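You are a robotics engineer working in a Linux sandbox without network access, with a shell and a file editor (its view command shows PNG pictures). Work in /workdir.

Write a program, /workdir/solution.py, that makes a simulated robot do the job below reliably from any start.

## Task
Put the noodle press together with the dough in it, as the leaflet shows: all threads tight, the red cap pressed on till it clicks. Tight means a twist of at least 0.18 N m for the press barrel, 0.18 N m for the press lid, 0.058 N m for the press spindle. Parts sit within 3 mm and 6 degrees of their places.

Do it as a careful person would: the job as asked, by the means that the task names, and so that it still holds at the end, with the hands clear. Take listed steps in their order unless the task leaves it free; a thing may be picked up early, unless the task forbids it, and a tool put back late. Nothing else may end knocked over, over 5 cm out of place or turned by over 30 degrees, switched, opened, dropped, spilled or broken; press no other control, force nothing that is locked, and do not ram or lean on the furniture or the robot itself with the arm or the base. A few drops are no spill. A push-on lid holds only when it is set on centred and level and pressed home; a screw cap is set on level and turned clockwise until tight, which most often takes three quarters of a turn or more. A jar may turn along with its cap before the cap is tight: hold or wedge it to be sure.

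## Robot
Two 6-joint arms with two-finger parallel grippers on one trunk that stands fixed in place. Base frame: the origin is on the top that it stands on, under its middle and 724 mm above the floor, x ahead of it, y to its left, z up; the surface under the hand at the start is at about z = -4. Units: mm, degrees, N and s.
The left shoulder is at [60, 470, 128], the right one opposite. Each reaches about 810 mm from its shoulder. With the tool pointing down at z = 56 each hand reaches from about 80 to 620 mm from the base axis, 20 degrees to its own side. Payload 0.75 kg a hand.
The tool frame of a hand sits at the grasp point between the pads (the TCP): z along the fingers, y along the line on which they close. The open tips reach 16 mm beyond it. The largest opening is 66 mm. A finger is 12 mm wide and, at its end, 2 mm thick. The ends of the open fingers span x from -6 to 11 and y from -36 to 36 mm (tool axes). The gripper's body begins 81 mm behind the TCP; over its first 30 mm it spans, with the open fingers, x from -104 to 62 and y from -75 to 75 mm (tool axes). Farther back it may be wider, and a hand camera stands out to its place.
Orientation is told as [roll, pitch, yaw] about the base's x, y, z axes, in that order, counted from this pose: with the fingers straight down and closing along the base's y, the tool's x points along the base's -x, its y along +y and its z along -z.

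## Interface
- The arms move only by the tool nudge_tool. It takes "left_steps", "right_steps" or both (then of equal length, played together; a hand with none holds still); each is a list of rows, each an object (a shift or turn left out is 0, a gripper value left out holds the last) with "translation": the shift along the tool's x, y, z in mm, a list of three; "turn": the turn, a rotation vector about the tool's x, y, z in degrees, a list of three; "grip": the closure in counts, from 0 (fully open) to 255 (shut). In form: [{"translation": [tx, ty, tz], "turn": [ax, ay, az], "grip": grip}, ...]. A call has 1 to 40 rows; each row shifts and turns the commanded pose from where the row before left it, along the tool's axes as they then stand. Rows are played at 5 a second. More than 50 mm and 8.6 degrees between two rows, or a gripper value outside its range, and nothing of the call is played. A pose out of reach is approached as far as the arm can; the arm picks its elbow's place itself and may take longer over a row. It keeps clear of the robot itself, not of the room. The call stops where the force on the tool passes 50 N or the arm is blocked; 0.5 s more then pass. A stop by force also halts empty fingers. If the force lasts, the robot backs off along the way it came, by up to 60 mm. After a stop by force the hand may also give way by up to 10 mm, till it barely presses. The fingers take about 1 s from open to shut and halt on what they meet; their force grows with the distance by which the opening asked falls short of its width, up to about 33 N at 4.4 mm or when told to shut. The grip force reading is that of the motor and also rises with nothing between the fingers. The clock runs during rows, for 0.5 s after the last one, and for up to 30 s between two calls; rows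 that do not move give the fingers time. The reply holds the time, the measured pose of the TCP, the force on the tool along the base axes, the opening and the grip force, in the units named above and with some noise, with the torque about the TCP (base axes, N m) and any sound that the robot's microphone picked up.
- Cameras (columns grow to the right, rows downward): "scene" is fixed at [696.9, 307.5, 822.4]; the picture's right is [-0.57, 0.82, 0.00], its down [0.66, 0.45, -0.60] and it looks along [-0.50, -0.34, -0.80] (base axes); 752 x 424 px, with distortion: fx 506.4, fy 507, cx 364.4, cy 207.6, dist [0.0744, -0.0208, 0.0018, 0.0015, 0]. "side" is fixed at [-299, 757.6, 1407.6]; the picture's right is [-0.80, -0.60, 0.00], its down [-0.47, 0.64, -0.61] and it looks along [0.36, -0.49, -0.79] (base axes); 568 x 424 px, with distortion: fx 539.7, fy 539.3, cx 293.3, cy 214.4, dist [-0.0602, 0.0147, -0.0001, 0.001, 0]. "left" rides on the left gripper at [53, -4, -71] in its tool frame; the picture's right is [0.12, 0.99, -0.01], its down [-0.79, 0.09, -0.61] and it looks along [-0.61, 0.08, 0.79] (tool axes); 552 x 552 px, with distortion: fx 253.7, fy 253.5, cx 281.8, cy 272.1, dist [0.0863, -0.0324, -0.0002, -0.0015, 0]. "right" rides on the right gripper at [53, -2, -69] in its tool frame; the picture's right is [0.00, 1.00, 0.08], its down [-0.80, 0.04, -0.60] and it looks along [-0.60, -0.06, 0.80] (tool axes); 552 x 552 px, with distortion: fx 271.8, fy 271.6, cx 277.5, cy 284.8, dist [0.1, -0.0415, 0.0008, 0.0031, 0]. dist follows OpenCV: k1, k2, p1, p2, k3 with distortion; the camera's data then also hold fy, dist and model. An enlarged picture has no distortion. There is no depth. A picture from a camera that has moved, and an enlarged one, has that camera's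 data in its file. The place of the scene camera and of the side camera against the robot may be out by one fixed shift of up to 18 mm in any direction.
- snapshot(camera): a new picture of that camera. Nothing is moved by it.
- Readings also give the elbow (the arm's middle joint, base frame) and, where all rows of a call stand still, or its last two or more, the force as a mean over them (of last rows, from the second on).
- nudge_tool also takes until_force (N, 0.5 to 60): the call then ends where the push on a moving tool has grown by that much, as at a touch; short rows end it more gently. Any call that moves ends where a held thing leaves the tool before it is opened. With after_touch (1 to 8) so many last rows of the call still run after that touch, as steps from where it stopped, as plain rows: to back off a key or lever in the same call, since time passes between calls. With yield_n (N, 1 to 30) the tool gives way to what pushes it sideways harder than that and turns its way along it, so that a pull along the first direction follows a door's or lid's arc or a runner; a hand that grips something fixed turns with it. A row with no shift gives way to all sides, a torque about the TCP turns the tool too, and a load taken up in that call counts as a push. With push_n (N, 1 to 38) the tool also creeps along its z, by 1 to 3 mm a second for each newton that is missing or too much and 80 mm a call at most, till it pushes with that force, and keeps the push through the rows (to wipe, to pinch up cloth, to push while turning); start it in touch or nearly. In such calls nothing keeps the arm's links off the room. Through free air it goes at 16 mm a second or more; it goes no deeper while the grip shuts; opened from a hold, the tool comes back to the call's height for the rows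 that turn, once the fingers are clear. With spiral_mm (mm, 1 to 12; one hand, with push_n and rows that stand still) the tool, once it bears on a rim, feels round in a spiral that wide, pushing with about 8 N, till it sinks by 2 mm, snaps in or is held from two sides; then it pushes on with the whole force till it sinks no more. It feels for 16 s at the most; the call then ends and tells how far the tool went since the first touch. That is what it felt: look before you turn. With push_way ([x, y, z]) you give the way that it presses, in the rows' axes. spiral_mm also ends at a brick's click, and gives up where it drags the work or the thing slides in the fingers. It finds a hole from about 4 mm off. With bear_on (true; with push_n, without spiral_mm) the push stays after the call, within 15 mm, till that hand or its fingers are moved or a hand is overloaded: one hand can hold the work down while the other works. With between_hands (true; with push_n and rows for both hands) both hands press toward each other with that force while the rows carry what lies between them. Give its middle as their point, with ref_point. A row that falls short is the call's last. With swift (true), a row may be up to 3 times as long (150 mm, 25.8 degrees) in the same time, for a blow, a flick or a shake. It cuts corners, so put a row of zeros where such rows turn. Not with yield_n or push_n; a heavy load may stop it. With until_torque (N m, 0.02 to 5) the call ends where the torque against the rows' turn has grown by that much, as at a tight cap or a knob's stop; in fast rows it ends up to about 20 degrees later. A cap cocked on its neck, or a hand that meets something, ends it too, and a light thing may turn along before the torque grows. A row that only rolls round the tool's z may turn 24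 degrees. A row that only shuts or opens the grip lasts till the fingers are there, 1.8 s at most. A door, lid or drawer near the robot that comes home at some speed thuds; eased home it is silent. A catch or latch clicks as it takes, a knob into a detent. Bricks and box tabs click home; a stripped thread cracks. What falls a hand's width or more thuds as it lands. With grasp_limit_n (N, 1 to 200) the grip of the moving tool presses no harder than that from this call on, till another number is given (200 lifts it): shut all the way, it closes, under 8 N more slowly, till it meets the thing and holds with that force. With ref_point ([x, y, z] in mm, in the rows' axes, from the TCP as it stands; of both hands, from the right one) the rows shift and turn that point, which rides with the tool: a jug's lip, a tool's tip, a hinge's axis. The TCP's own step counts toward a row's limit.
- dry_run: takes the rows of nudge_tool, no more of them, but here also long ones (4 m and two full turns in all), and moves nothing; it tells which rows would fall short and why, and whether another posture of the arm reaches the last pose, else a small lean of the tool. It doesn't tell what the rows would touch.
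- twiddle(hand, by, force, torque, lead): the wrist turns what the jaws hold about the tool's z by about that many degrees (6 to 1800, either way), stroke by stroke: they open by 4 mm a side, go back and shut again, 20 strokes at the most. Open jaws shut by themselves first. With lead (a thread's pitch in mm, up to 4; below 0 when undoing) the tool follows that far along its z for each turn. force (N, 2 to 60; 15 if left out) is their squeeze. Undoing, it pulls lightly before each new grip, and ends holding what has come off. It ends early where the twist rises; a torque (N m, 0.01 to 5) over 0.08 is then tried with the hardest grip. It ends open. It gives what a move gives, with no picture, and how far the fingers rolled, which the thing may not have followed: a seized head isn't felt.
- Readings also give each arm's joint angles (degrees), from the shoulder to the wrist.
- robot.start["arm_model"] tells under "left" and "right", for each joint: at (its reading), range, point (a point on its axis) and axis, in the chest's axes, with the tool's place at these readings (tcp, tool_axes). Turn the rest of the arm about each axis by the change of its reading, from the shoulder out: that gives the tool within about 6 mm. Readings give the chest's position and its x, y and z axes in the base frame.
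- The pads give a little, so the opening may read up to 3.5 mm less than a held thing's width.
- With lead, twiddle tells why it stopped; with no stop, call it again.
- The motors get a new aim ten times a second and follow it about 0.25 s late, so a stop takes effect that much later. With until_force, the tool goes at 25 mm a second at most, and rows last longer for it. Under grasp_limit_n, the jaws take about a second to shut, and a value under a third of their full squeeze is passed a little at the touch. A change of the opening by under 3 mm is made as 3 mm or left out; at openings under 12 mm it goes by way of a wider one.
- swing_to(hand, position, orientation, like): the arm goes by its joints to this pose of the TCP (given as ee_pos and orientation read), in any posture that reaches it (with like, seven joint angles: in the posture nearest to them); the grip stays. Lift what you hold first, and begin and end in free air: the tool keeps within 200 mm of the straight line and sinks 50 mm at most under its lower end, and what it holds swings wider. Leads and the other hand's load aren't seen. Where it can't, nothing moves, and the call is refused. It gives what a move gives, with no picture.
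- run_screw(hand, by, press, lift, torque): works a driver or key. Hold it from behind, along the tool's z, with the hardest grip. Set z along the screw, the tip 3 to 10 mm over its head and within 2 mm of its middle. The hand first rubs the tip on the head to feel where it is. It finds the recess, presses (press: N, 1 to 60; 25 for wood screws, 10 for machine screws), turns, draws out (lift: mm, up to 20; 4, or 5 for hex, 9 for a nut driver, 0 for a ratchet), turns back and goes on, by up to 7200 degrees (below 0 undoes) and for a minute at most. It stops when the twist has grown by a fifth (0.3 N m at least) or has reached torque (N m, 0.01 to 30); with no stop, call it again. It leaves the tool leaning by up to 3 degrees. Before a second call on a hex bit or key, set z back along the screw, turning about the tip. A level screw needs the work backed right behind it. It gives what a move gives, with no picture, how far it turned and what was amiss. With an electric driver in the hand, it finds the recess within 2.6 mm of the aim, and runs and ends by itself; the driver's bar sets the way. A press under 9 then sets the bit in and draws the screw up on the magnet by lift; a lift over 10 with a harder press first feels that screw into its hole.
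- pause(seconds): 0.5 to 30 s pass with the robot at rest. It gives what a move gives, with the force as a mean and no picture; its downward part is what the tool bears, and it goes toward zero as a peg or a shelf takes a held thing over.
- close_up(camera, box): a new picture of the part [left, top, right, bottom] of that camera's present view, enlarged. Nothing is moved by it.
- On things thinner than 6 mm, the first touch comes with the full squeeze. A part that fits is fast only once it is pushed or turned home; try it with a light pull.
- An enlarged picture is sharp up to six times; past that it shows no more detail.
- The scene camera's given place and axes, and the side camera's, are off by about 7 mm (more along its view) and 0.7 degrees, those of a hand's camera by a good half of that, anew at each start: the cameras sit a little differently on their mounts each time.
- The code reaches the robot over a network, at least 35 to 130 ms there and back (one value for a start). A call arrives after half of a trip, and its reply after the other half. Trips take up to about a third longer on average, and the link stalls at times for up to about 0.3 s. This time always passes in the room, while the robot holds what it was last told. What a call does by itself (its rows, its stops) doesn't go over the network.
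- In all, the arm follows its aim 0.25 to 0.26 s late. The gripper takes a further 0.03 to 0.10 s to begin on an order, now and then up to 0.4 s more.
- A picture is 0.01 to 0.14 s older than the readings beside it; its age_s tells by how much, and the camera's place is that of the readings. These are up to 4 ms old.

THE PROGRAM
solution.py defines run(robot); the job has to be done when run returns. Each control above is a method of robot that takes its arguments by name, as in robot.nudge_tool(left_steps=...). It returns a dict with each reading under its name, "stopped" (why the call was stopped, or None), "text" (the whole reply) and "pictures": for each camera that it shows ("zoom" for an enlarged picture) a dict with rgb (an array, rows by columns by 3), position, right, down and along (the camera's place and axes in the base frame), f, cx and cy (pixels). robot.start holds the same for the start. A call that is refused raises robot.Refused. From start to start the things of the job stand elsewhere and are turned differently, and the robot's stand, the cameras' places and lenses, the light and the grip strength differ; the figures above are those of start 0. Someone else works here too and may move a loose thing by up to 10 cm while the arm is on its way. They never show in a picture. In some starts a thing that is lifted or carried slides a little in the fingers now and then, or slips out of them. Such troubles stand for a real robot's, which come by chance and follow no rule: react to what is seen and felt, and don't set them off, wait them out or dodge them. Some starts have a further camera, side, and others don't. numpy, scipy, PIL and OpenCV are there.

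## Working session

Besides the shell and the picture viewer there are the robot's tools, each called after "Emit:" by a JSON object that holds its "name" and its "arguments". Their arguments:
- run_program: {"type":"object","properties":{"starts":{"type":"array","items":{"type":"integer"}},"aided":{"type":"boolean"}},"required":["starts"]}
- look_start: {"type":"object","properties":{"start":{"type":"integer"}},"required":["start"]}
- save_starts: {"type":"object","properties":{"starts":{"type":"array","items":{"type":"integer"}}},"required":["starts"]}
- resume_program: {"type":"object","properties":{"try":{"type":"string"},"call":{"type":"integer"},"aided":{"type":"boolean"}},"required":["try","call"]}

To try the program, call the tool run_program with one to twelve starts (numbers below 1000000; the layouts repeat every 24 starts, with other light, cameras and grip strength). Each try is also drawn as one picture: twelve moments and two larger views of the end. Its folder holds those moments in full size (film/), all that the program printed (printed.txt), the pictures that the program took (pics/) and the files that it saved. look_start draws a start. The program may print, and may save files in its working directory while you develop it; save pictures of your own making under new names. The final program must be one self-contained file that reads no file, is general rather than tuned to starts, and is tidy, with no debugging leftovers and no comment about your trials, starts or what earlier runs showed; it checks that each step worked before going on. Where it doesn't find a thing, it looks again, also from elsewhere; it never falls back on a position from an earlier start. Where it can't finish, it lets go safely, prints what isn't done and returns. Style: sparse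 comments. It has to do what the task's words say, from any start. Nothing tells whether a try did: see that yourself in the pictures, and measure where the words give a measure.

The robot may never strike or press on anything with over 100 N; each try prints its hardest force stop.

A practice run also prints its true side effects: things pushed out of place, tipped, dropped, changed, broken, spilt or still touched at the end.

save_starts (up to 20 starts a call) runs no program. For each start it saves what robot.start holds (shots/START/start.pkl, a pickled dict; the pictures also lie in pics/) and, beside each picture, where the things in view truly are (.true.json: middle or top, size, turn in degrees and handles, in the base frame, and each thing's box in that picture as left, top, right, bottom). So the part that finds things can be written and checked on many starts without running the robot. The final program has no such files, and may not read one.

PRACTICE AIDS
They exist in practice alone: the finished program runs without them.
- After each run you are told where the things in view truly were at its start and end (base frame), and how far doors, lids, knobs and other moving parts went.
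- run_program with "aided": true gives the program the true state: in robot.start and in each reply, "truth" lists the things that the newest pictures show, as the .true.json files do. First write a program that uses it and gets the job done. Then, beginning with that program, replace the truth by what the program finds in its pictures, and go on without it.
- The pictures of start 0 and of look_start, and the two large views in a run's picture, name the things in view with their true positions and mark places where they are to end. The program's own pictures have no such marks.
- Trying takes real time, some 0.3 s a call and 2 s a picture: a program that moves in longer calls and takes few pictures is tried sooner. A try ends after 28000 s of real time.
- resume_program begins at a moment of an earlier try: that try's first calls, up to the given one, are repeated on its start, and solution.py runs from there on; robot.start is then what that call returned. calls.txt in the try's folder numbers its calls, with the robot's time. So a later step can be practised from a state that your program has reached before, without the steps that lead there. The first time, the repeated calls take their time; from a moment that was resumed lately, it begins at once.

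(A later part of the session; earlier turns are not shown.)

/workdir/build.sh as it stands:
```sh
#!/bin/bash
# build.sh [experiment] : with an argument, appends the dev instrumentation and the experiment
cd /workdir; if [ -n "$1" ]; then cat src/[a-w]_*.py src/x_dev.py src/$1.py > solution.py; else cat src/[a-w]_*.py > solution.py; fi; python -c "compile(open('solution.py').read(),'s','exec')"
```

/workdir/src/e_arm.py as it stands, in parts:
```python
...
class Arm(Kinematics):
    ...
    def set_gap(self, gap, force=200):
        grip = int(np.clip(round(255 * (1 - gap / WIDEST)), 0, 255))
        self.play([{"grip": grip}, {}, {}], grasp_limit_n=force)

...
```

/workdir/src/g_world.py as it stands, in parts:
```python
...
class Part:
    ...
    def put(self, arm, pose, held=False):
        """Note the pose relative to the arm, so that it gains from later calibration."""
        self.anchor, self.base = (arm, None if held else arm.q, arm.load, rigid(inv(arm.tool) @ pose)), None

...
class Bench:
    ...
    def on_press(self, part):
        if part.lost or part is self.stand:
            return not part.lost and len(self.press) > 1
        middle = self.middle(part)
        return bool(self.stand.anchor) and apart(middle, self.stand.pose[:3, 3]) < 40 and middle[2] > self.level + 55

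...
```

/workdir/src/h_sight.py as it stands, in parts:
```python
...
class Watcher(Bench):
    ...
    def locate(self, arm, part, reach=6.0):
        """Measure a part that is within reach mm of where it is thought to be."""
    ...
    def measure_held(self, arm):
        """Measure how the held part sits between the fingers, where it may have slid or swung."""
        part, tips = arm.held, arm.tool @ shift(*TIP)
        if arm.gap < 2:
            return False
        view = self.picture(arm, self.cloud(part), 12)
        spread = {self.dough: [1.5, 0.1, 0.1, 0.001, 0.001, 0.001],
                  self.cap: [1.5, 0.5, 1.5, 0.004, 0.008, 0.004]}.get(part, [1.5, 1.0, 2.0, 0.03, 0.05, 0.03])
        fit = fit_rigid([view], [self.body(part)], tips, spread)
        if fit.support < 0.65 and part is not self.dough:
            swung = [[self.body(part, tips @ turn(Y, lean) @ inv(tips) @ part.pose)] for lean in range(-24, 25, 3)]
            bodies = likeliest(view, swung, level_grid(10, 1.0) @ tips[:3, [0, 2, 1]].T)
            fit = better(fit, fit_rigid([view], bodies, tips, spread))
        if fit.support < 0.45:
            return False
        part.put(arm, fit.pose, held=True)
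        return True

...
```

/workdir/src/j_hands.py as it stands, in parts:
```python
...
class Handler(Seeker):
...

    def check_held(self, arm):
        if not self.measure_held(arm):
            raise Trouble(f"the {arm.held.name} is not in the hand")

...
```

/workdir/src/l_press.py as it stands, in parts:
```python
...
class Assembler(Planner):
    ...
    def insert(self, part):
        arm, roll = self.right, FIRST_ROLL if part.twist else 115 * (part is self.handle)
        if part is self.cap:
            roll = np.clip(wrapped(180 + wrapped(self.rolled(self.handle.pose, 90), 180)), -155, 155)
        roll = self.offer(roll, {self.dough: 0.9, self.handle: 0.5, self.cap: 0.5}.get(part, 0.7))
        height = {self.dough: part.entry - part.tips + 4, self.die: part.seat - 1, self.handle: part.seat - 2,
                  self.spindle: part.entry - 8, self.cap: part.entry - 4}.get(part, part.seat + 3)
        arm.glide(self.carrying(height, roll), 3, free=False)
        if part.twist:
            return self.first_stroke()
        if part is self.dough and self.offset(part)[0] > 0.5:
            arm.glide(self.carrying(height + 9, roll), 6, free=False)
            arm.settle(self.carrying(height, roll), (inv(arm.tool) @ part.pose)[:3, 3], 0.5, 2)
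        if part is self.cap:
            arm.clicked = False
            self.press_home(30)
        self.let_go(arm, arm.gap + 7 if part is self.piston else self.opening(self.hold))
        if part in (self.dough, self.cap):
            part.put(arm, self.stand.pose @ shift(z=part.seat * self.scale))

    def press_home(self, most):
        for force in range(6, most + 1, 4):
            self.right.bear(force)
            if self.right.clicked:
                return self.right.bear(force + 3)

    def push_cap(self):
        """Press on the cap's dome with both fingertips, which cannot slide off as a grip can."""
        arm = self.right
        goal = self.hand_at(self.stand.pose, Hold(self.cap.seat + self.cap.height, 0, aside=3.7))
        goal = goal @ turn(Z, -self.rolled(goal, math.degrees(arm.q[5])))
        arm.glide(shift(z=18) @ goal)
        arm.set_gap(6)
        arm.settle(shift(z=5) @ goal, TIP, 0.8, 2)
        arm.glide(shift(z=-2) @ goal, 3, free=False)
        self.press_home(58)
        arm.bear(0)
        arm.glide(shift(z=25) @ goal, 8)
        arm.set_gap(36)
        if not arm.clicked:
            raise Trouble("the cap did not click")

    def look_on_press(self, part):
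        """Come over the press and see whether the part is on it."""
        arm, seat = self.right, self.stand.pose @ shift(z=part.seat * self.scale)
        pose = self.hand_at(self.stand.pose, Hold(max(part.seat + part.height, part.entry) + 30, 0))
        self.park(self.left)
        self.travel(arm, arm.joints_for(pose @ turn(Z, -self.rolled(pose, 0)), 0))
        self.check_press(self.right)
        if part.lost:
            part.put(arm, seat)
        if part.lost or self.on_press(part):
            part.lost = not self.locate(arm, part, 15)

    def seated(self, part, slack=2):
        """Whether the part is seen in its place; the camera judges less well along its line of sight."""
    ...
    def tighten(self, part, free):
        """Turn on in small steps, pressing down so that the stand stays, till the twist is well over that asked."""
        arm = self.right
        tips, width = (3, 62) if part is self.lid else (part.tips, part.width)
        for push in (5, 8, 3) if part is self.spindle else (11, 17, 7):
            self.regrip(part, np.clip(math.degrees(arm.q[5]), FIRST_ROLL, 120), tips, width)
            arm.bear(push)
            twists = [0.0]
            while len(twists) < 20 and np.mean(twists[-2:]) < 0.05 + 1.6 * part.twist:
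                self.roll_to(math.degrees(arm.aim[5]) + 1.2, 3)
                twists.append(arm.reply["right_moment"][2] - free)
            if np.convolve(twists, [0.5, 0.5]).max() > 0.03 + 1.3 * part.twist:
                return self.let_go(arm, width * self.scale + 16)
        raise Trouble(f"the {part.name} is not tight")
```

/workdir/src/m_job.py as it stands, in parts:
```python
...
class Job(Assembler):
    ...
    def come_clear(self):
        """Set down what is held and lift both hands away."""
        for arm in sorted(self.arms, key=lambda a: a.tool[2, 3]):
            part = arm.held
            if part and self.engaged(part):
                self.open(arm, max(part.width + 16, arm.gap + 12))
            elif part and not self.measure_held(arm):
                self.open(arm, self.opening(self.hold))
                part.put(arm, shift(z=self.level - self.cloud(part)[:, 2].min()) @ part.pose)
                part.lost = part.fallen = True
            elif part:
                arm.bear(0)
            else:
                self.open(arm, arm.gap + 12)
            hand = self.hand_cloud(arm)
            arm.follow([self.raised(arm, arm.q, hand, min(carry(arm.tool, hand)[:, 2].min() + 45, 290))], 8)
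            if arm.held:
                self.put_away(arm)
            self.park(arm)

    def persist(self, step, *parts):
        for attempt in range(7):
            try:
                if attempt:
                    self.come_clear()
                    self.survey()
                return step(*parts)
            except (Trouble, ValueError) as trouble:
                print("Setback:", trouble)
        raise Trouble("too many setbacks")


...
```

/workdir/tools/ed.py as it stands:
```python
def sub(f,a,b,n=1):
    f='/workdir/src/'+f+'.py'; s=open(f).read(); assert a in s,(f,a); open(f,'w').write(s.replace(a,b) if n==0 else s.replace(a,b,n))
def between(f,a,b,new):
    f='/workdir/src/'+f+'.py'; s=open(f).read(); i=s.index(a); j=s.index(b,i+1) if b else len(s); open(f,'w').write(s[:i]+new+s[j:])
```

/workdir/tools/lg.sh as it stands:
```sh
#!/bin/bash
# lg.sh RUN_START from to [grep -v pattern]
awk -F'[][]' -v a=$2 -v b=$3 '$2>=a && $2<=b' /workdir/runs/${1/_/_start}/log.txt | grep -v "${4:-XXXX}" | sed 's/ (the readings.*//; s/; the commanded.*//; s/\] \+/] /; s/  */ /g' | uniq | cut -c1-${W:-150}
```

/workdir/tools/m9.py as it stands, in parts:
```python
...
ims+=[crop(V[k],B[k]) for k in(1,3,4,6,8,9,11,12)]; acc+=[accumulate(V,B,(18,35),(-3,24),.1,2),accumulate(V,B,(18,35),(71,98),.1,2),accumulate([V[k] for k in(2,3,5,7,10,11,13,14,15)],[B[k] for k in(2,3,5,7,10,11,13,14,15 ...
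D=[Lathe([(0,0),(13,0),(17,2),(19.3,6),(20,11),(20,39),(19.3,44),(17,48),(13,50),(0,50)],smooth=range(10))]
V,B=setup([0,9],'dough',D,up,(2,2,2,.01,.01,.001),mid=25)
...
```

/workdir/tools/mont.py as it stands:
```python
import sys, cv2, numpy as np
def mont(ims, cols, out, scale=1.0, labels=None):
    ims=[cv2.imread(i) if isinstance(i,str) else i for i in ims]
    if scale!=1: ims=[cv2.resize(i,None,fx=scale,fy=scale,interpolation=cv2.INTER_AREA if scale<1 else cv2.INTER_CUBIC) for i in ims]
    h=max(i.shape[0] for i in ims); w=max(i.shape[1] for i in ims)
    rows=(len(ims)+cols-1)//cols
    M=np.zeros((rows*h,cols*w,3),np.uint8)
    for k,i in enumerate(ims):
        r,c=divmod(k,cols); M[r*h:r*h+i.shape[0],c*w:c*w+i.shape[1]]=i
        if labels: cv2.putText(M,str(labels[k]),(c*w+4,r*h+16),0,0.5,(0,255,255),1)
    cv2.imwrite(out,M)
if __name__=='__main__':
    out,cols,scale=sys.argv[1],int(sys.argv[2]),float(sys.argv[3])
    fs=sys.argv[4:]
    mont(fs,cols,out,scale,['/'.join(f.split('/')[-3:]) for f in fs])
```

```bash
cd /workdir && tools/lg.sh 028_85 405 520 | grep "TRUE\|take\|set_down\|!!\|find spi\|insert\|held" | cut -c1-110 | head -50; tools/lg.sh 028_83 553 566 'fit s'
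```

```text
[411] TRUE spindle [431.0, -245.0, 82.0] -125.0 1 
[412] held True <[-0.4 0.9 65.8] z[-0.3 -1.1] h165>
[412] insert spindle
[413] TRUE spindle [477.0, -172.0, 12.0] -111.0 85 
[413] ## nudge_tool stopped in row 5 (right hand): the held thing left the tool
[413] !! the right arm was stopped: stopped in row 5 (right hand): the held thing left the tool
[413] held False <[-0.4 0.9 65.8] z[-0.3 -1.1] h165>
[414] TRUE spindle [480.0, -167.0, 12.0] -115.0 85 
[435] find spindle [-4. 6. 2.] tilt 85/85 marks 0.51 0.40 1081
[435] take right spindle (61,21.80,99.84,4.36,3.00)
[447] TRUE spindle [454.0, -199.0, 12.0] 100.0 85 
[447] ## nudge_tool stopped in row 8 (right hand): the held thing left the tool
[447] !! the right arm was stopped: stopped in row 8 (right hand): the held thing left the tool
[447] held False <[-52.8 -0.2 -0.1] z[56.4 0.2] h-1>
[448] TRUE spindle [454.0, -200.0, 12.0] 140.0 85 
[468] find spindle [-1. 3. 7.] tilt 85/85 marks 0.51 0.38 1157
[468] take right spindle (61,21.80,99.70,4.36,3.00)
[475] TRUE spindle [453.0, -201.0, 12.0] 168.0 85 
[476] TRUE spindle [453.0, -201.0, 50.0] 165.0 84 
[477] held True <[-52.1 -1.3 1.3] z[56.5 1.2] h5>
[477] set_down right <[ 427.3 -312.7 15.4] z[-43.7 -36.7] h40>
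[478] TRUE spindle [386.0, -340.0, 43.0] 76.0 84 
[479] held True <[-52.1 -1.2 1.2] z[56.5 1.1] h18>
[480] TRUE spindle [387.0, -341.0, 26.0] 80.0 85 
[481] TRUE spindle [387.0, -342.0, 15.0] 79.0 85 
[483] TRUE spindle [389.0, -345.0, 12.0] -30.0 85 
[485] take right spindle (61,21.80,53.88,4.36,3.00)
[494] TRUE spindle [388.0, -344.0, 50.0] -28.0 85 
[495] held True <[-43.1 -1.4 43.3] z[46.4 1.2] h-170>
[495] set_down right <[ 394.9 -339.9 5.5] z[0. 0.] h-40>
[496] TRUE spindle [386.0, -342.0, 71.0] -54.0 2 
[497] held True <[-42.7 -1.3 43.2] z[46.2 1.1] h-157>
[498] TRUE spindle [387.0, -341.0, 52.0] -54.0 1 
[499] TRUE spindle [386.0, -342.0, 45.0] -54.0 1 
[503] take right spindle (55,21.80,0,0,0)
[511] TRUE spindle [386.0, -341.0, 45.0] -55.0 2 
[512] TRUE spindle [384.0, -341.0, 83.0] -55.0 2 
[513] held True <[-1.1 -1.8 66.8] z[-0.3 1.6] h-106>
[513] insert spindle
[514] TRUE spindle [262.0, -114.0, 226.0] 143.0 1 
[515] held True <[-0.8 -0.7 68.3] z[-0.3 0.5] h-105>
[517] TRUE spindle [276.0, -104.0, 221.0] 143.0 0 
[518] TRUE spindle [276.0, -103.0, 214.0] 143.0 0 
[520] held True <[-0.7 -0.7 68.5] z[-0.5 0.5] h-105>
[553] glide miss [0.38 0.35 2.29] <[374.7 -11. 27.6] z[ 0. -0.1] h-180> F[-8.1, -10.3, -1.3] M[0.05, -0.11, -0.08] gap 36.2 0.0N
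[554] glide miss [0.57 1.61 2.12] <[374.6 -12.2 18.8] z[-0.1 -0.3] h-180> F[-4.4, -5.8, 1.4] M[0.11, -0.02, 0.06] gap 36.2 0.1N
[555] glide miss [-1.83 -1.83 -1.31] <[377. -8.9 31.2] z[-0. 0.1] h180> F[-3.0, -2.2, -4.1] M[0.06, -0.13, 0.1] gap 36.2 0.1N
[556] glide miss [-1.08 -0.13 -0.42] <[376.2 -10.6 21.3] z[0.1 0.1] h180> F[1.7, 3.8, -1.7] M[0.09, -0.01, -0.1] gap 36.2 0.0N
[556] settle True 5 [-1.08 -0.13 -0.42 -0.08 0.14 0.07]
[557] TRUE cap [370.0, -12.0, 11.0] 8.0 0 
[557] gap (0,200) <[375.1 -11.9 21.2] z[-0.2 -0.3] h180> F[-2.19, -3.34, -0.61] M[0.11, 0.01, -0.12] gap 17.8 33.4N
[558] TRUE cap [370.0, -12.0, 32.0] 8.0 0 
[558] glide miss [0.09 0.26 3.46] <[375.1 -12.2 42.8] z[-0.3 -0.4] h-180> F[0.3, -0.4, -5.4] M[0.07, -0.08, 0.01] gap 17.8 33.1N
[559] held True <[ 3.2 -0.1 18.2] z[ 0.1 -0.3] h120>
[559] insert cap
[559] offer 155.00 0.50
[559] !! the right arm has no free way
[559] come_clear
[560] held True <[ 3.3 -0. 18.1] z[ 0.3 -0.3] h120>
[562] TRUE cap [368.0, -16.0, 71.0] 8.0 1 
[562] set_down right <[ 410.5 -132.9 2.1] z[0. 0.] h60>
[563] TRUE cap [405.0, -133.0, 35.0] 68.0 0 
[564] held True <[ 3.2 -0.1 18.2] z[ 0.8 -0.3] h120>
[565] TRUE cap [407.0, -133.0, 19.0] 68.0 1 
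[565] glide miss [-0.52 0.28 -1.6 ] <[ 412.6 -130.2 29.8] z[-0.2 -0.8] h-120> F[1.7, 1.0, 2.8] M[-0.01, 0.12, 0.04] gap 17.8 33.2N
[566] TRUE cap [407.0, -132.0, 11.0] 68.0 0 
[566] glide miss [-0.59 -0.82 -3.82] <[ 412.6 -129.1 21.1] z[-0.1 -0.7] h-120> F[2.3, 2.2, 7.9] M[-0.06, 0.1, 0.02] gap 17.8 32.8N
[566] let_go right 35.16
```

View /workdir/runs/028_start90/film.png

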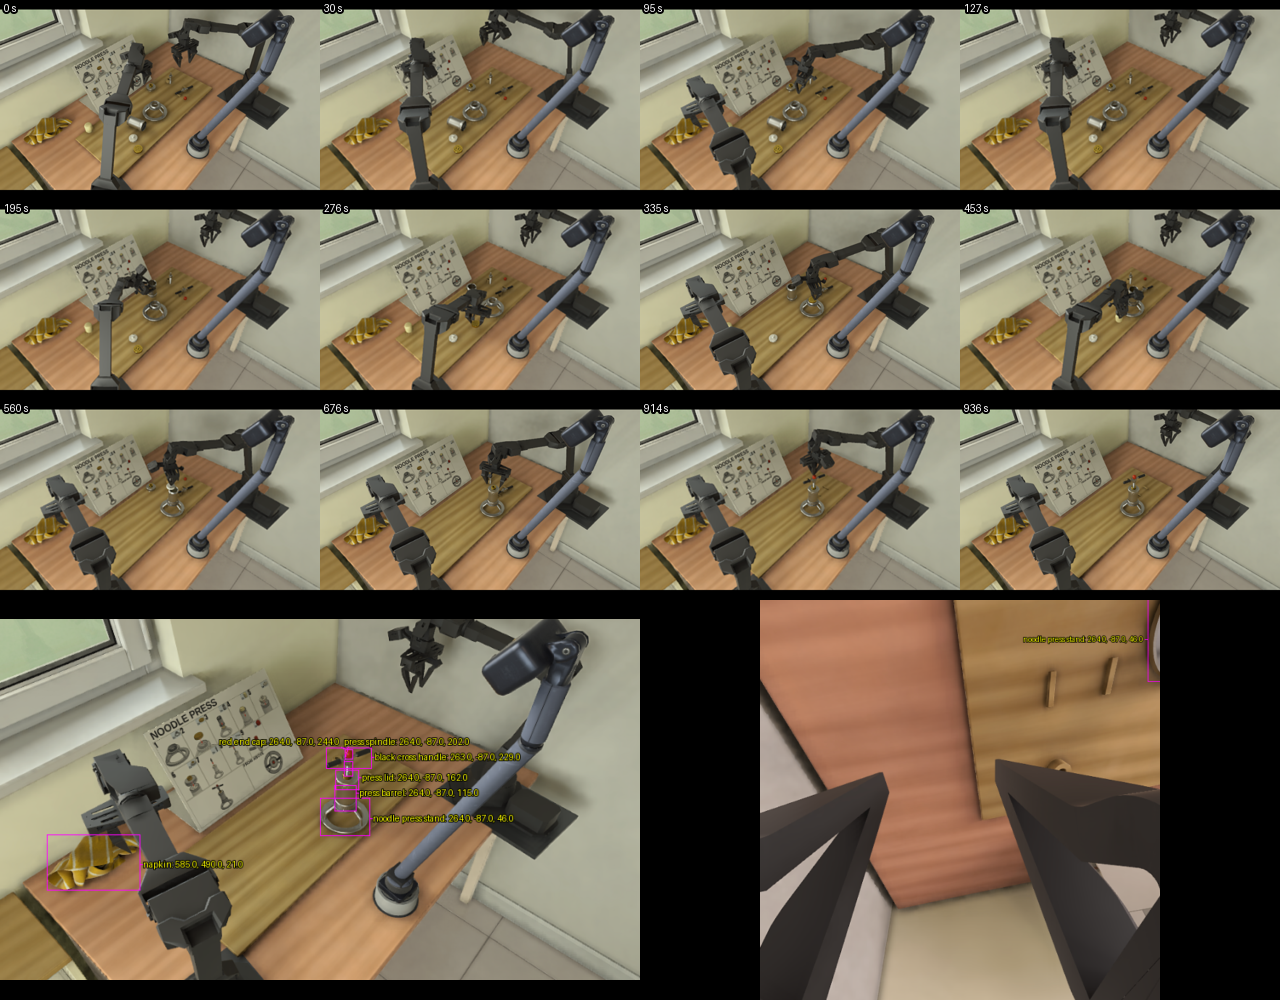

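```bash
cd /workdir && ls runs/001*/ runs/002*/ runs/003*/ 2>/dev/null | head -30; ls /workdir/*.png /tmp/*leaf* 2>/dev/null
```

```text
runs/003_start0/:
calls.txt
film
film.png
pics
printed.txt
solution.py
```

```bash
cd /workdir && ls runs/003_start0/pics; ls -d runs/*/ | wc -l; du -sh runs; df -h . | tail -1
```

```text
000_left.json
000_left.png
000_right.json
000_right.png
000_scene.json
000_scene.png
000_side.json
000_side.png
024_left.json
024_left.png
025_zoom.json
025_zoom.png
027_left.json
027_left.png
028_zoom.json
028_zoom.png
029_zoom.json
029_zoom.png
030_zoom.json
030_zoom.png
034_right.json
034_right.png
035_zoom.json
035_zoom.png
037_right.json
037_right.png
038_zoom.json
038_zoom.png
042_right.json
042_right.png
043_zoom.json
043_zoom.png
045_right.json
045_right.png
046_zoom.json
046_zoom.png
050_left.json
050_left.png
051_zoom.json
051_zoom.png
053_left.json
053_left.png
054_zoom.json
054_zoom.png
058_left.json
058_left.png
059_zoom.json
059_zoom.png
061_left.json
061_left.png
062_zoom.json
062_zoom.png
066_right.json
066_right.png
067_zoom.json
067_zoom.png
069_right.json
069_right.png
070_zoom.json
070_zoom.png
074_left.json
074_left.png
075_zoom.json
075_zoom.png
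077_left.json
077_left.png
078_zoom.json
078_zoom.png
082_left.json
082_left.png
083_zoom.json
083_zoom.png
085_left.json
085_left.png
086_zoom.json
086_zoom.png
090_right.json
090_right.png
091_zoom.json
091_zoom.png
093_right.json
093_right.png
094_zoom.json
094_zoom.png
097_right.json
097_right.png
098_zoom.json
098_zoom.png
101_right.json
101_right.png
102_zoom.json
102_zoom.png
72
4.0G	runs
/dev/vda        252G  5.6G   76G   7% /
```

```bash
cd /workdir && python tools/mont.py /tmp/m.png 2 1 runs/003_start0/pics/029_zoom.png runs/003_start0/pics/030_zoom.png
```

```text
(no output)
```

View /tmp/m.png

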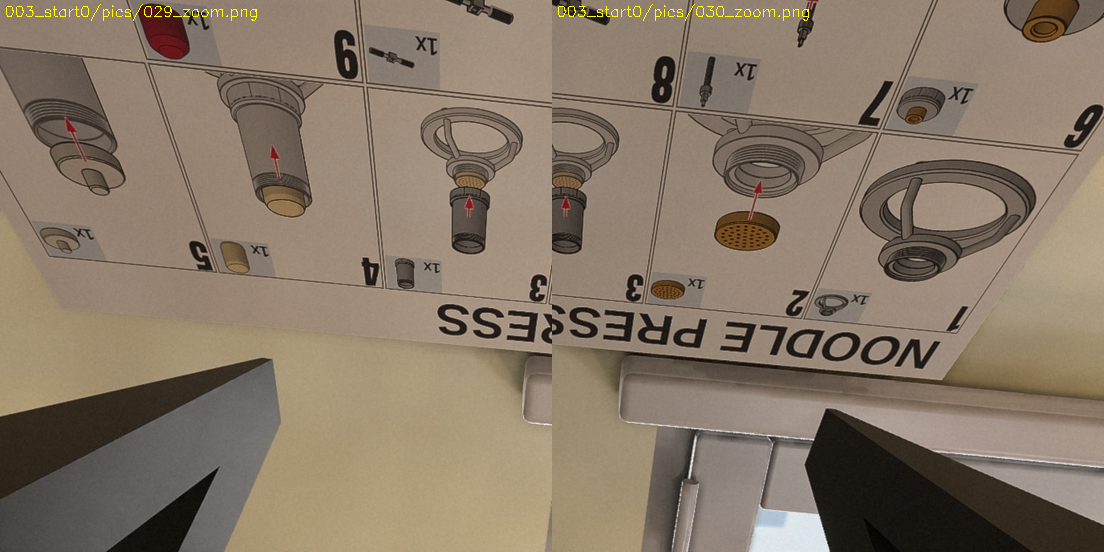

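```bash
cd /workdir && tools/lg.sh 028_84 600 660 'fit s\|locate' | grep -A30 "press_home 6" | cut -c1-140; grep -n "" runs/028_start84/calls.txt | sed -n 636,640p | cut -c1-200
```

```text
[619] press_home 6
[620] TRUE cap [250.0, -117.0, 240.0] 56.0 2 
[620] let_go right 34.39
[622] TRUE cap [250.0, -117.0, 238.0] 58.0 0 
[622] gap (34.39) <[ 244.7 -117.1 252.2] z[2.3 0.6] h19> F[1.7, 3.7, 0.82] M[0.03, -0.04, 0.0] gap 34.6 0.0N
[623] glide miss [ 0.47 0.85 -0.81] <[ 242.7 -118.4 290.4] z[2.3 0.7] h19> F[-3.5, -9.4, -6.4] M[0.08, -0.03, -0.04] gap 34.6 0.1N
[623] seated cap 4
[625] -> seated True
[625] SEAT cap [-0.24 -0.31 -0.18] across 0.33 along 0.29 tilt 0.0
[625] push_cap
[626] glide miss [ 0.82 0.24 -1.68] <[ 249.2 -116.5 281.3] z[ 0.4 -0.1] h18> F[-4.7, -8.2, -5.4] M[0.04, -0.12, -0.07] gap 34.6 0.1N
[627] gap (6) <[ 249.5 -116.4 280.9] z[-0. 0.] h18> F[-4.64, -6.65, -4.88] M[0.16, -0.01, -0.13] gap 5.6 0.0N
[628] glide miss [-0.44 0.21 0.54] <[ 250.5 -116.5 266.1] z[-0.1 -0.1] h18> F[4.7, 10.4, 5.4] M[-0.1, 0.06, -0.09] gap 5.6 0.1N
[628] settle True 1 [-0.44 0.21 0.54 0.09 -0.08 -0.12]
[629] glide miss [-0.53 0.05 -2.38] <[ 250.6 -116.4 262. ] z[0.2 0.4] h18> F[5.3, 9.1, 5.9] M[-0.02, 0.02, 0.05] gap 5.6 0.0N
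[629] press_home 58
[636] TRUE cap [250.0, -117.0, 237.0] 57.0 5 
[641] TRUE cap [250.0, -117.0, 236.0] 58.0 2 
[641] ## nudge_tool heard: snap
[643] TRUE cap [250.0, -117.0, 237.0] 58.0 0 
[644] glide miss [ 0.17 0.87 -1.86] <[ 249.9 -117.2 288.5] z[0.2 0.2] h18> F[-4.9, -9.6, -6.2] M[0.09, -0.07, -0.14] gap 5.6 0.1N
[645] gap (36) <[ 249.4 -118. 288.6] z[ 0. -0.] h18> F[0.44, 0.73, 0.38] M[-0.03, 0.03, -0.01] gap 35.7 0.1N
[645] seated cap
[647] -> seated True
[647] SEAT cap [-0.11 -0.09 -0.21] across 0.06 along 0.24 tilt 0.0
[648] TT cap off [0. 0.] tilt 0 dz 0.3 stand [250.0, -117.0, 43.0] -106.0
[648] SAVED cap call 648 real 1624
[648] come_clear
[650] gap (40.30) <[330.3 432.1 259.8] z[-1.8 -0. ] h173> F[-4.84, 0.96, -3.64] M[0.04, -0.09, -0.01] gap 40.6 0.0N
[654] gap (47.70) <[ 249.5 -117.9 288.6] z[ 0.1 -0. ] h19> F[0.83, 2.13, 1.17] M[-0.07, 0.01, -0.1] gap 47.6 0.0N
636:636 1112.0 s nudge_tool
637:637 1114.0 s nudge_tool
638:638 1116.2 s nudge_tool
639:639 1118.6 s nudge_tool
640:640 1121.2 s nudge_tool
```

```bash
cd /workdir/tools && python - <<'E'
from ed import *
sub('l_press','''        if part.lost:
            part.put(arm, seat)
        if part.lost or self.on_press(part):
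            part.lost = not self.locate(arm, part, 15)
''','''        if part.lost:
            part.put(arm, seat)
            part.lost = part.fallen = False
        if self.on_press(part) and not self.locate(arm, part, 15):
            part.lost = part.fallen = True
''')
sub('l_press','''            arm.clicked = False
            self.press_home(30)''','''            self.press_home(30)''')
sub('l_press','''        if part is self.cap:
            roll = np.clip''','''        if part is self.cap:
            arm.clicked = False
            roll = np.clip''')
sub('l_press','self.press_home(58)','self.press_home(66)')
sub('l_press','0.05 + 1.6 * part.twist','0.13 + 1.2 * part.twist')
sub('l_press','0.03 + 1.3 * part.twist','0.085 + part.twist')
sub('l_press','len(twists) < 20','len(twists) < 24')
sub('m_job','elif part and not self.measure_held(arm):','elif part and not self.still_holds(arm):')
sub('m_job','range(7)','range(10)')
sub('h_sight','''        if arm.gap < 2:
            return False
''','')
sub('j_hands','''    def check_held(self, arm):
        if not self.measure_held(arm):''','''    def still_holds(self, arm):
        arm.set_gap(0, arm.held.force)
        return arm.gap > self.hold.width / 3 and self.measure_held(arm)

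    def check_held(self, arm):
        if arm.gap < self.hold.width / 3 or not self.measure_held(arm):''')
E
cd ..; ./build.sh xx
```

```text
(no output)
```

Emit:
{"name": "run_program", "arguments": {"starts": [87,92,93,94,95,96,97,98,100,101,104,106], "aided": true}}

```text
start 87: the program did not end by itself; ended at 93 s after 40 calls; force stops 0; side effects: none; picture: runs/029_start87/film.png
truly, at the start (base frame, mm): noodle press stand middle [317.0, 22.0, 45.0], turned -18.0 degrees; brass noodle die middle [249.0, -126.0, 15.0], turned 37.0 degrees; noodle dough middle [321.0, 243.0, 34.0], turned -7.0 degrees; white piston middle [225.0, 306.0, 23.0], turned 162.0 degrees; black cross handle middle [279.0, -245.0, 24.0], turned -87.0 degrees; press barrel middle [424.0, 321.0, 38.0], turned -38.0 degrees; press lid middle [351.0, -194.0, 24.0], turned 142.0 degrees; press spindle middle [386.0, -262.0, 53.0], turned 29.0 degrees; red end cap middle [156.0, -98.0, 18.0], turned -64.0 degrees; beech board middle [310.0, -10.0, 15.0], turned -91.0 degrees; noodle press leaflet middle [579.0, -54.0, 132.0], turned -92.0 degrees
truly, at the end (base frame, mm): noodle press stand middle [317.0, 22.0, 45.0], turned -18.0 degrees; brass noodle die middle [249.0, -126.0, 15.0], turned 37.0 degrees; noodle dough middle [321.0, 243.0, 34.0], turned -7.0 degrees; white piston middle [225.0, 306.0, 23.0], turned 162.0 degrees; black cross handle middle [279.0, -245.0, 24.0], turned -87.0 degrees; press barrel middle [424.0, 321.0, 38.0], turned -38.0 degrees; press lid middle [351.0, -194.0, 24.0], turned 142.0 degrees; press spindle middle [386.0, -262.0, 53.0], turned 29.0 degrees; red end cap middle [156.0, -98.0, 18.0], turned -64.0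 degrees; beech board middle [310.0, -10.0, 15.0], turned -91.0 degrees

start 92: the program did not end by itself; ended at 59 s after 23 calls; force stops 0; side effects: none; picture: runs/029_start92/film.png
truly, at the start (base frame, mm): noodle press stand middle [321.0, 12.0, 40.0], turned -76.0 degrees; brass noodle die middle [131.0, 56.0, 10.0], turned 56.0 degrees; noodle dough middle [331.0, 169.0, 29.0], turned 178.0 degrees; white piston middle [232.0, 176.0, 18.0], turned 23.0 degrees; black cross handle middle [255.0, -249.0, 19.0], turned -94.0 degrees; press barrel middle [295.0, 299.0, 33.0], turned -91.0 degrees; press lid middle [384.0, -295.0, 20.0], turned -127.0 degrees; press spindle middle [347.0, -233.0, 48.0], turned 153.0 degrees; red end cap middle [116.0, 127.0, 13.0], turned -149.0 degrees; beech board middle [269.0, -6.0, 10.0], turned -86.0 degrees; noodle press leaflet middle [535.0, 3.0, 127.0], turned -86.0 degrees
truly, at the end (base frame, mm): noodle press stand middle [321.0, 12.0, 40.0], turned -76.0 degrees; brass noodle die middle [131.0, 56.0, 10.0], turned 56.0 degrees; noodle dough middle [331.0, 169.0, 29.0], turned 178.0 degrees; white piston middle [232.0, 176.0, 18.0], turned 23.0 degrees; black cross handle middle [255.0, -249.0, 19.0], turned -94.0 degrees; press barrel middle [295.0, 299.0, 33.0], turned -91.0 degrees; press lid middle [384.0, -295.0, 20.0], turned -127.0 degrees; press spindle middle [347.0, -233.0, 48.0], turned 153.0 degrees; red end cap middle [116.0, 127.0, 13.0], turned -149.0 degrees; noodle press leaflet middle [535.0, 3.0, 127.0], turned -86.0 degrees; beech board middle [269.0, -6.0, 10.0], turned -86.0 degrees

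start 93: the program ran to its end; ended at 1023 s after 563 calls; force stops 0; side effects: none; picture: runs/029_start93/film.png
truly, at the start (base frame, mm): noodle press stand middle [359.0, -29.0, 41.0], turned 20.0 degrees; brass noodle die middle [228.0, 264.0, 11.0], turned 18.0 degrees; noodle dough middle [433.0, 350.0, 30.0], turned 107.0 degrees; white piston middle [236.0, 363.0, 18.0], turned -92.0 degrees; black cross handle middle [247.0, -221.0, 20.0], turned 81.0 degrees; press barrel middle [432.0, 234.0, 34.0], turned 97.0 degrees; press lid middle [379.0, -169.0, 20.0], turned -45.0 degrees; press spindle middle [362.0, -265.0, 49.0], turned 62.0 degrees; red end cap middle [242.0, -136.0, 14.0], turned -147.0 degrees; beech board middle [314.0, -1.0, 11.0], turned -97.0 degrees; noodle press leaflet middle [581.0, -63.0, 127.0], turned -97.0 degrees
truly, at the end (base frame, mm): noodle press stand middle [234.0, -73.0, 41.0], turned 24.0 degrees; brass noodle die middle [233.0, -73.0, 77.0], turned 58.0 degrees; noodle dough middle [234.0, -73.0, 106.0], turned 66.0 degrees; white piston middle [233.0, -73.0, 142.0], turned 170.0 degrees; black cross handle middle [234.0, -73.0, 225.0], turned 148.0 degrees; press barrel middle [234.0, -73.0, 110.0], turned 148.0 degrees; press lid middle [234.0, -73.0, 158.0], turned -94.0 degrees; press spindle middle [234.0, -73.0, 198.0], turned -121.0 degrees; red end cap middle [234.0, -73.0, 240.0], turned -44.0 degrees; napkin middle [674.0, 393.0, 16.0], its own corners [[618.0, 283.0, 4.0], [663.0, 357.0, -5.0], [719.0, 479.0, -5.0], [620.0, 375.0, 21.0]], 17% lying open
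Setback: the left arm was stopped: stopped in row 6 (left hand): the held thing left the tool; the commanded pose is now the measured one
The noodle press is assembled.
calls 563 real 1587

start 94: the program did not end by itself; ended at 30 s after 22 calls; force stops 0; side effects: none; picture: runs/029_start94/film.png
truly, at the start (base frame, mm): noodle press stand middle [370.0, 15.0, 42.0], turned -75.0 degrees; brass noodle die middle [186.0, 228.0, 10.0], turned -58.0 degrees; noodle dough middle [332.0, 187.0, 30.0], turned -98.0 degrees; white piston middle [244.0, 14.0, 18.0], turned 109.0 degrees; black cross handle middle [350.0, -278.0, 20.0], turned 96.0 degrees; press barrel middle [414.0, 325.0, 34.0], turned 36.0 degrees; press lid middle [447.0, -154.0, 20.0], turned -16.0 degrees; press spindle middle [457.0, -265.0, 51.0], turned 167.0 degrees; red end cap middle [198.0, 52.0, 13.0], turned -107.0 degrees; beech board middle [353.0, -33.0, 10.0], turned -83.0 degrees; noodle press leaflet middle [621.0, -1.0, 126.0], turned -83.0 degrees
truly, at the end (base frame, mm): noodle press stand middle [370.0, 15.0, 42.0], turned -75.0 degrees; brass noodle die middle [186.0, 228.0, 10.0], turned -58.0 degrees; noodle dough middle [332.0, 187.0, 30.0], turned -98.0 degrees; white piston middle [244.0, 14.0, 18.0], turned 109.0 degrees; black cross handle middle [350.0, -278.0, 20.0], turned 96.0 degrees; press barrel middle [414.0, 325.0, 34.0], turned 36.0 degrees; press lid middle [447.0, -154.0, 20.0], turned -16.0 degrees; press spindle middle [457.0, -265.0, 51.0], turned 167.0 degrees; red end cap middle [198.0, 52.0, 13.0], turned -107.0 degrees; noodle press leaflet middle [621.0, -1.0, 126.0], turned -83.0 degrees; beech board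 middle [353.0, -33.0, 10.0], turned -83.0 degrees; napkin middle [606.0, 464.0, 14.0], its own corners [[578.0, 343.0, 3.0], [605.0, 426.0, -6.0], [630.0, 558.0, -6.0], [559.0, 433.0, 19.0]], 17% lying open

start 95: the program ran to its end; ended at 1167 s after 634 calls; force stops 0; side effects: none; picture: runs/029_start95/film.png
truly, at the start (base frame, mm): noodle press stand middle [381.0, -54.0, 37.0], turned 79.0 degrees; brass noodle die middle [266.0, 83.0, 7.0], turned 105.0 degrees; noodle dough middle [436.0, 268.0, 26.0], turned 173.0 degrees; white piston middle [265.0, 268.0, 14.0], turned -73.0 degrees; black cross handle middle [310.0, -295.0, 16.0], turned 78.0 degrees; press barrel middle [513.0, 216.0, 28.0], turned -69.0 degrees; press lid middle [394.0, -370.0, 16.0], turned 67.0 degrees; press spindle middle [441.0, -331.0, 45.0], turned -25.0 degrees; red end cap middle [251.0, -164.0, 10.0], turned -168.0 degrees; beech board middle [364.0, -72.0, 7.0], turned -91.0 degrees; noodle press leaflet middle [628.0, -90.0, 123.0], turned -91.0 degrees
truly, at the end (base frame, mm): noodle press stand middle [405.0, -194.0, 37.0], turned 64.0 degrees; brass noodle die middle [405.0, -193.0, 73.0], turned 16.0 degrees; noodle dough middle [404.0, -194.0, 102.0], turned 101.0 degrees; white piston middle [405.0, -194.0, 138.0], turned -115.0 degrees; black cross handle middle [405.0, -194.0, 222.0], turned 146.0 degrees; press barrel middle [405.0, -194.0, 107.0], turned 9.0 degrees; press lid middle [405.0, -194.0, 155.0], turned -21.0 degrees; press spindle middle [405.0, -194.0, 195.0], turned -127.0 degrees; red end cap middle [405.0, -194.0, 237.0], turned -82.0 degrees; napkin middle [674.0, 373.0, 11.0], its own corners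 [[630.0, 257.0, 0.0], [667.0, 336.0, -9.0], [710.0, 463.0, -9.0], [623.0, 349.0, 16.0]], 17% lying open; beech board middle [364.0, -72.0, 7.0], turned -91.0 degrees
Setback: the right arm was stopped: stopped in row 14 (right hand): the held thing left the tool; the commanded pose is now the measured one
The noodle press is assembled.
calls 634 real 1805

start 96: the program did not end by itself; ended at 79 s after 35 calls; force stops 0; side effects: none; picture: runs/029_start96/film.png
truly, at the start (base frame, mm): noodle press stand middle [399.0, -136.0, 42.0], turned -6.0 degrees; brass noodle die middle [240.0, -102.0, 12.0], turned -10.0 degrees; noodle dough middle [354.0, 313.0, 30.0], turned -97.0 degrees; white piston middle [220.0, 215.0, 19.0], turned -142.0 degrees; black cross handle middle [346.0, -275.0, 21.0], turned 83.0 degrees; press barrel middle [318.0, 236.0, 34.0], turned -105.0 degrees; press lid middle [379.0, 137.0, 21.0], turned -150.0 degrees; press spindle middle [455.0, -255.0, 50.0], turned 60.0 degrees; red end cap middle [273.0, -237.0, 14.0], turned -34.0 degrees; beech board middle [360.0, -31.0, 12.0], turned -86.0 degrees; noodle press leaflet middle [632.0, -47.0, 128.0], turned -87.0 degrees
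truly, at the end (base frame, mm): noodle press stand middle [399.0, -136.0, 42.0], turned -6.0 degrees; brass noodle die middle [240.0, -102.0, 12.0], turned -10.0 degrees; noodle dough middle [354.0, 313.0, 30.0], turned -97.0 degrees; white piston middle [220.0, 215.0, 19.0], turned -142.0 degrees; black cross handle middle [346.0, -275.0, 21.0], turned 83.0 degrees; press barrel middle [318.0, 236.0, 34.0], turned -105.0 degrees; press lid middle [379.0, 137.0, 21.0], turned -150.0 degrees; press spindle middle [455.0, -255.0, 50.0], turned 60.0 degrees; red end cap middle [273.0, -237.0, 14.0], turned -34.0 degrees; beech board middle [360.0, -31.0, 12.0], turned -86.0 degrees

start 97: the program ran to its end; ended at 1397 s after 615 calls; force stops 0; side effects: none; picture: runs/029_start97/film.png
truly, at the start (base frame, mm): noodle press stand middle [402.0, -17.0, 38.0], turned -30.0 degrees; brass noodle die middle [271.0, 133.0, 8.0], turned 33.0 degrees; noodle dough middle [326.0, -157.0, 27.0], turned 34.0 degrees; white piston middle [240.0, 238.0, 16.0], turned 157.0 degrees; black cross handle middle [328.0, -301.0, 17.0], turned -85.0 degrees; press barrel middle [400.0, 197.0, 31.0], turned 72.0 degrees; press lid middle [500.0, -319.0, 18.0], turned 106.0 degrees; press spindle middle [443.0, -331.0, 46.0], turned -158.0 degrees; red end cap middle [287.0, -26.0, 11.0], turned 147.0 degrees; beech board middle [346.0, -62.0, 8.0], turned -85.0 degrees; noodle press leaflet middle [633.0, -38.0, 125.0], turned -83.0 degrees
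truly, at the end (base frame, mm): noodle press stand middle [400.0, -185.0, 38.0], turned -45.0 degrees; brass noodle die middle [399.0, -185.0, 74.0], turned 10.0 degrees; noodle dough middle [399.0, -186.0, 103.0], turned 96.0 degrees; white piston middle [249.0, 55.0, 25.0], turned 131.0 degrees; black cross handle middle [328.0, -302.0, 17.0], turned -85.0 degrees; press barrel middle [400.0, -185.0, 107.0], turned 148.0 degrees; press lid middle [500.0, -319.0, 18.0], turned 106.0 degrees; press spindle middle [443.0, -332.0, 46.0], turned -158.0 degrees; red end cap middle [287.0, -26.0, 11.0], turned 147.0 degrees; napkin middle [630.0, 422.0, 13.0], its own corners [[597.0, 302.0, 1.0], [627.0, 384.0, -8.0], [656.0, 515.0, -8.0], [581.0, 393.0, 18.0]], 17% lying open; beech board middle [346.0, -62.0, 8.0], turned -85.0 degrees
Setback: the dough is not in the hand
Setback: the piston is not where it was
Setback: the piston does not keep still
Setback: there is no room to take the piston
Setback: there is no room to take the piston
Setback: the piston was not found
Setback: the piston is not where it was
Setback: the piston was not found
Setback: the piston was not found
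Setback: the piston was not found
Setback: the piston was not found
Not done: piston, lid, spindle, handle, cap not fitted.
calls 615 real 1778

start 98: the program ran to its end; ended at 1392 s after 757 calls; force stops 0; side effects: none; picture: runs/029_start98/film.png
truly, at the start (base frame, mm): noodle press stand middle [343.0, -61.0, 47.0], turned 5.0 degrees; brass noodle die middle [214.0, 89.0, 16.0], turned -26.0 degrees; noodle dough middle [482.0, 29.0, 36.0], turned -49.0 degrees; white piston middle [222.0, 203.0, 24.0], turned -62.0 degrees; black cross handle middle [316.0, -270.0, 26.0], turned 90.0 degrees; press barrel middle [452.0, 265.0, 40.0], turned -63.0 degrees; press lid middle [370.0, -181.0, 26.0], turned -115.0 degrees; press spindle middle [421.0, -266.0, 56.0], turned 99.0 degrees; red end cap middle [278.0, 153.0, 19.0], turned 11.0 degrees; beech board middle [357.0, -27.0, 16.0], turned -90.0 degrees; noodle press leaflet middle [621.0, -42.0, 133.0], turned -90.0 degrees
truly, at the end (base frame, mm): noodle press stand middle [269.0, -100.0, 47.0], turned 2.0 degrees; brass noodle die middle [269.0, -99.0, 84.0], turned -32.0 degrees; noodle dough middle [269.0, -103.0, 113.0], turned -18.0 degrees; white piston middle [269.0, -99.0, 150.0], turned -44.0 degrees; black cross handle middle [269.0, -100.0, 236.0], turned -52.0 degrees; press barrel middle [269.0, -100.0, 118.0], turned 48.0 degrees; press lid middle [269.0, -100.0, 167.0], turned -64.0 degrees; press spindle middle [269.0, -100.0, 208.0], turned -142.0 degrees; red end cap middle [216.0, 63.0, 19.0], turned 52.0 degrees; napkin middle [662.0, 422.0, 21.0], its own corners [[618.0, 306.0, 9.0], [655.0, 385.0, 0.0], [696.0, 512.0, 0.0], [610.0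, 397.0, 26.0]], 17% lying open
Setback: the die is not where it was
Setback: the right arm has no free way
Setback: the right arm has no free way
Setback: the right arm has no free way
Setback: the right arm has no free way
Setback: the right arm has no free way
Setback: the right arm has no free way
Setback: the right arm has no free way
Setback: the right arm has no free way
Setback: the right arm has no free way
Setback: the right arm has no free way
Not done: cap not fitted.
calls 757 real 1871

start 100: the program ran to its end; ended at 992 s after 560 calls; force stops 0; side effects: none; picture: runs/029_start100/film.png
truly, at the start (base frame, mm): noodle press stand middle [323.0, 31.0, 40.0], turned 74.0 degrees; brass noodle die middle [186.0, 118.0, 10.0], turned -51.0 degrees; noodle dough middle [413.0, 292.0, 29.0], turned -147.0 degrees; white piston middle [206.0, 318.0, 18.0], turned 42.0 degrees; black cross handle middle [273.0, -245.0, 17.0], turned -49.0 degrees; press barrel middle [338.0, 305.0, 33.0], turned 108.0 degrees; press lid middle [372.0, -154.0, 20.0], turned 41.0 degrees; press spindle middle [395.0, -258.0, 48.0], turned 152.0 degrees; red end cap middle [163.0, -159.0, 13.0], turned -95.0 degrees; beech board middle [328.0, -2.0, 10.0], turned -93.0 degrees; noodle press leaflet middle [591.0, -29.0, 127.0], turned -93.0 degrees
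truly, at the end (base frame, mm): noodle press stand middle [269.0, -91.0, 40.0], turned 62.0 degrees; brass noodle die middle [269.0, -91.0, 76.0], turned -50.0 degrees; noodle dough middle [270.0, -91.0, 104.0], turned 165.0 degrees; white piston middle [269.0, -91.0, 139.0], turned 25.0 degrees; black cross handle middle [269.0, -91.0, 221.0], turned 142.0 degrees; press barrel middle [269.0, -91.0, 108.0], turned 134.0 degrees; press lid middle [269.0, -91.0, 155.0], turned 79.0 degrees; press spindle middle [269.0, -91.0, 194.0], turned 55.0 degrees; red end cap middle [269.0, -91.0, 236.0], turned 1.0 degrees; napkin middle [651.0, 433.0, 15.0], its own corners [[603.0, 319.0, 4.0], [643.0, 396.0, -5.0], [690.0, 522.0, -5.0], [599.0, 411.0, 20.0]], 17% lying open
The noodle press is assembled.
calls 560 real 1570

start 101: the program ran to its end; ended at 964 s after 541 calls; force stops 0; side effects: none; picture: runs/029_start101/film.png
truly, at the start (base frame, mm): noodle press stand middle [393.0, 1.0, 40.0], turned -79.0 degrees; brass noodle die middle [214.0, -124.0, 9.0], turned 89.0 degrees; noodle dough middle [416.0, 345.0, 28.0], turned 125.0 degrees; white piston middle [259.0, 249.0, 17.0], turned -70.0 degrees; black cross handle middle [302.0, -246.0, 18.0], turned 94.0 degrees; press barrel middle [377.0, 143.0, 32.0], turned -2.0 degrees; press lid middle [392.0, -120.0, 19.0], turned -51.0 degrees; press spindle middle [452.0, -257.0, 48.0], turned -107.0 degrees; red end cap middle [212.0, 135.0, 12.0], turned 149.0 degrees; beech board middle [360.0, -8.0, 9.0], turned -92.0 degrees; noodle press leaflet middle [631.0, -40.0, 126.0], turned -92.0 degrees
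truly, at the end (base frame, mm): noodle press stand middle [373.0, -137.0, 40.0], turned -96.0 degrees; brass noodle die middle [373.0, -137.0, 76.0], turned 70.0 degrees; noodle dough middle [374.0, -136.0, 104.0], turned 44.0 degrees; white piston middle [373.0, -137.0, 140.0], turned -127.0 degrees; black cross handle middle [373.0, -137.0, 223.0], turned 124.0 degrees; press barrel middle [373.0, -137.0, 108.0], turned 131.0 degrees; press lid middle [373.0, -137.0, 156.0], turned 24.0 degrees; press spindle middle [373.0, -137.0, 196.0], turned 123.0 degrees; red end cap middle [373.0, -137.0, 238.0], turned -109.0 degrees; napkin middle [676.0, 433.0, 14.0], its own corners [[630.0, 318.0, 3.0], [668.0, 396.0, -6.0], [713.0, 522.0, -6.0], [624.0, 410.0, 19.0]], 17% lying open
The noodle press is assembled.
calls 541 real 1494

start 104: the program ran to its end; ended at 1035 s after 590 calls; force stops 0; side effects: none; picture: runs/029_start104/film.png
truly, at the start (base frame, mm): noodle press stand middle [323.0, -31.0, 40.0], turned -85.0 degrees; brass noodle die middle [172.0, 110.0, 9.0], turned -28.0 degrees; noodle dough middle [434.0, 264.0, 29.0], turned 49.0 degrees; white piston middle [245.0, 173.0, 17.0], turned 67.0 degrees; black cross handle middle [279.0, -274.0, 19.0], turned 93.0 degrees; press barrel middle [285.0, 322.0, 33.0], turned -25.0 degrees; press lid middle [348.0, -334.0, 19.0], turned 115.0 degrees; press spindle middle [405.0, -265.0, 49.0], turned -90.0 degrees; red end cap middle [214.0, -75.0, 12.0], turned 138.0 degrees; beech board middle [307.0, -30.0, 9.0], turned -87.0 degrees; noodle press leaflet middle [597.0, 33.0, 126.0], turned -85.0 degrees
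truly, at the end (base frame, mm): noodle press stand middle [366.0, -135.0, 40.0], turned -116.0 degrees; brass noodle die middle [366.0, -135.0, 77.0], turned -39.0 degrees; noodle dough middle [366.0, -134.0, 106.0], turned -14.0 degrees; white piston middle [366.0, -136.0, 143.0], turned 0.0 degrees; black cross handle middle [366.0, -135.0, 228.0], turned 124.0 degrees; press barrel middle [366.0, -135.0, 111.0], turned -126.0 degrees; press lid middle [366.0, -135.0, 160.0], turned -5.0 degrees; press spindle middle [366.0, -135.0, 200.0], turned -52.0 degrees; red end cap middle [366.0, -135.0, 243.0], turned -81.0 degrees; napkin middle [603.0, 474.0, 14.0], its own corners [[568.0, 355.0, 2.0], [599.0, 436.0, -6.0], [632.0, 566.0, -6.0], [554.0, 446.0, 19.0]], 17% lying open
Setback: the left arm was stopped: stopped in row 7 (left hand): the held thing left the tool; the commanded pose is now the measured one
The noodle press is assembled.
calls 590 real 1568

start 106: the program ran to its end; ended at 1039 s after 578 calls; force stops 0; side effects: none; picture: runs/029_start106/film.png
truly, at the start (base frame, mm): noodle press stand middle [285.0, 361.0, 41.0], turned -79.0 degrees; brass noodle die middle [180.0, 82.0, 10.0], turned -156.0 degrees; noodle dough middle [419.0, 208.0, 30.0], turned 0.0 degrees; white piston middle [156.0, 182.0, 18.0], turned 145.0 degrees; black cross handle middle [261.0, -224.0, 20.0], turned 77.0 degrees; press barrel middle [425.0, 352.0, 34.0], turned 159.0 degrees; press lid middle [395.0, -295.0, 20.0], turned 47.0 degrees; press spindle middle [370.0, -252.0, 50.0], turned 1.0 degrees; red end cap middle [202.0, -43.0, 13.0], turned 142.0 degrees; beech board middle [304.0, 17.0, 10.0], turned -94.0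 degrees; noodle press leaflet middle [586.0, -24.0, 126.0], turned -92.0 degrees
truly, at the end (base frame, mm): noodle press stand middle [274.0, -69.0, 41.0], turned -127.0 degrees; brass noodle die middle [274.0, -70.0, 79.0], turned -179.0 degrees; noodle dough middle [273.0, -70.0, 108.0], turned -77.0 degrees; white piston middle [273.0, -69.0, 145.0], turned 88.0 degrees; black cross handle middle [274.0, -69.0, 231.0], turned 97.0 degrees; press barrel middle [274.0, -69.0, 113.0], turned -90.0 degrees; press lid middle [274.0, -69.0, 162.0], turned -114.0 degrees; press spindle middle [274.0, -69.0, 203.0], turned 7.0 degrees; red end cap middle [274.0, -69.0, 246.0], turned -172.0 degrees; napkin middle [644.0, 437.0, 14.0], its own corners [[597.0, 323.0, 3.0], [636.0, 400.0, -6.0], [682.0, 526.0, -6.0], [592.0, 415.0, 19.0]], 17% lying open
Setback: the barrel is not where it was
The noodle press is assembled.
calls 578 real 1593
```

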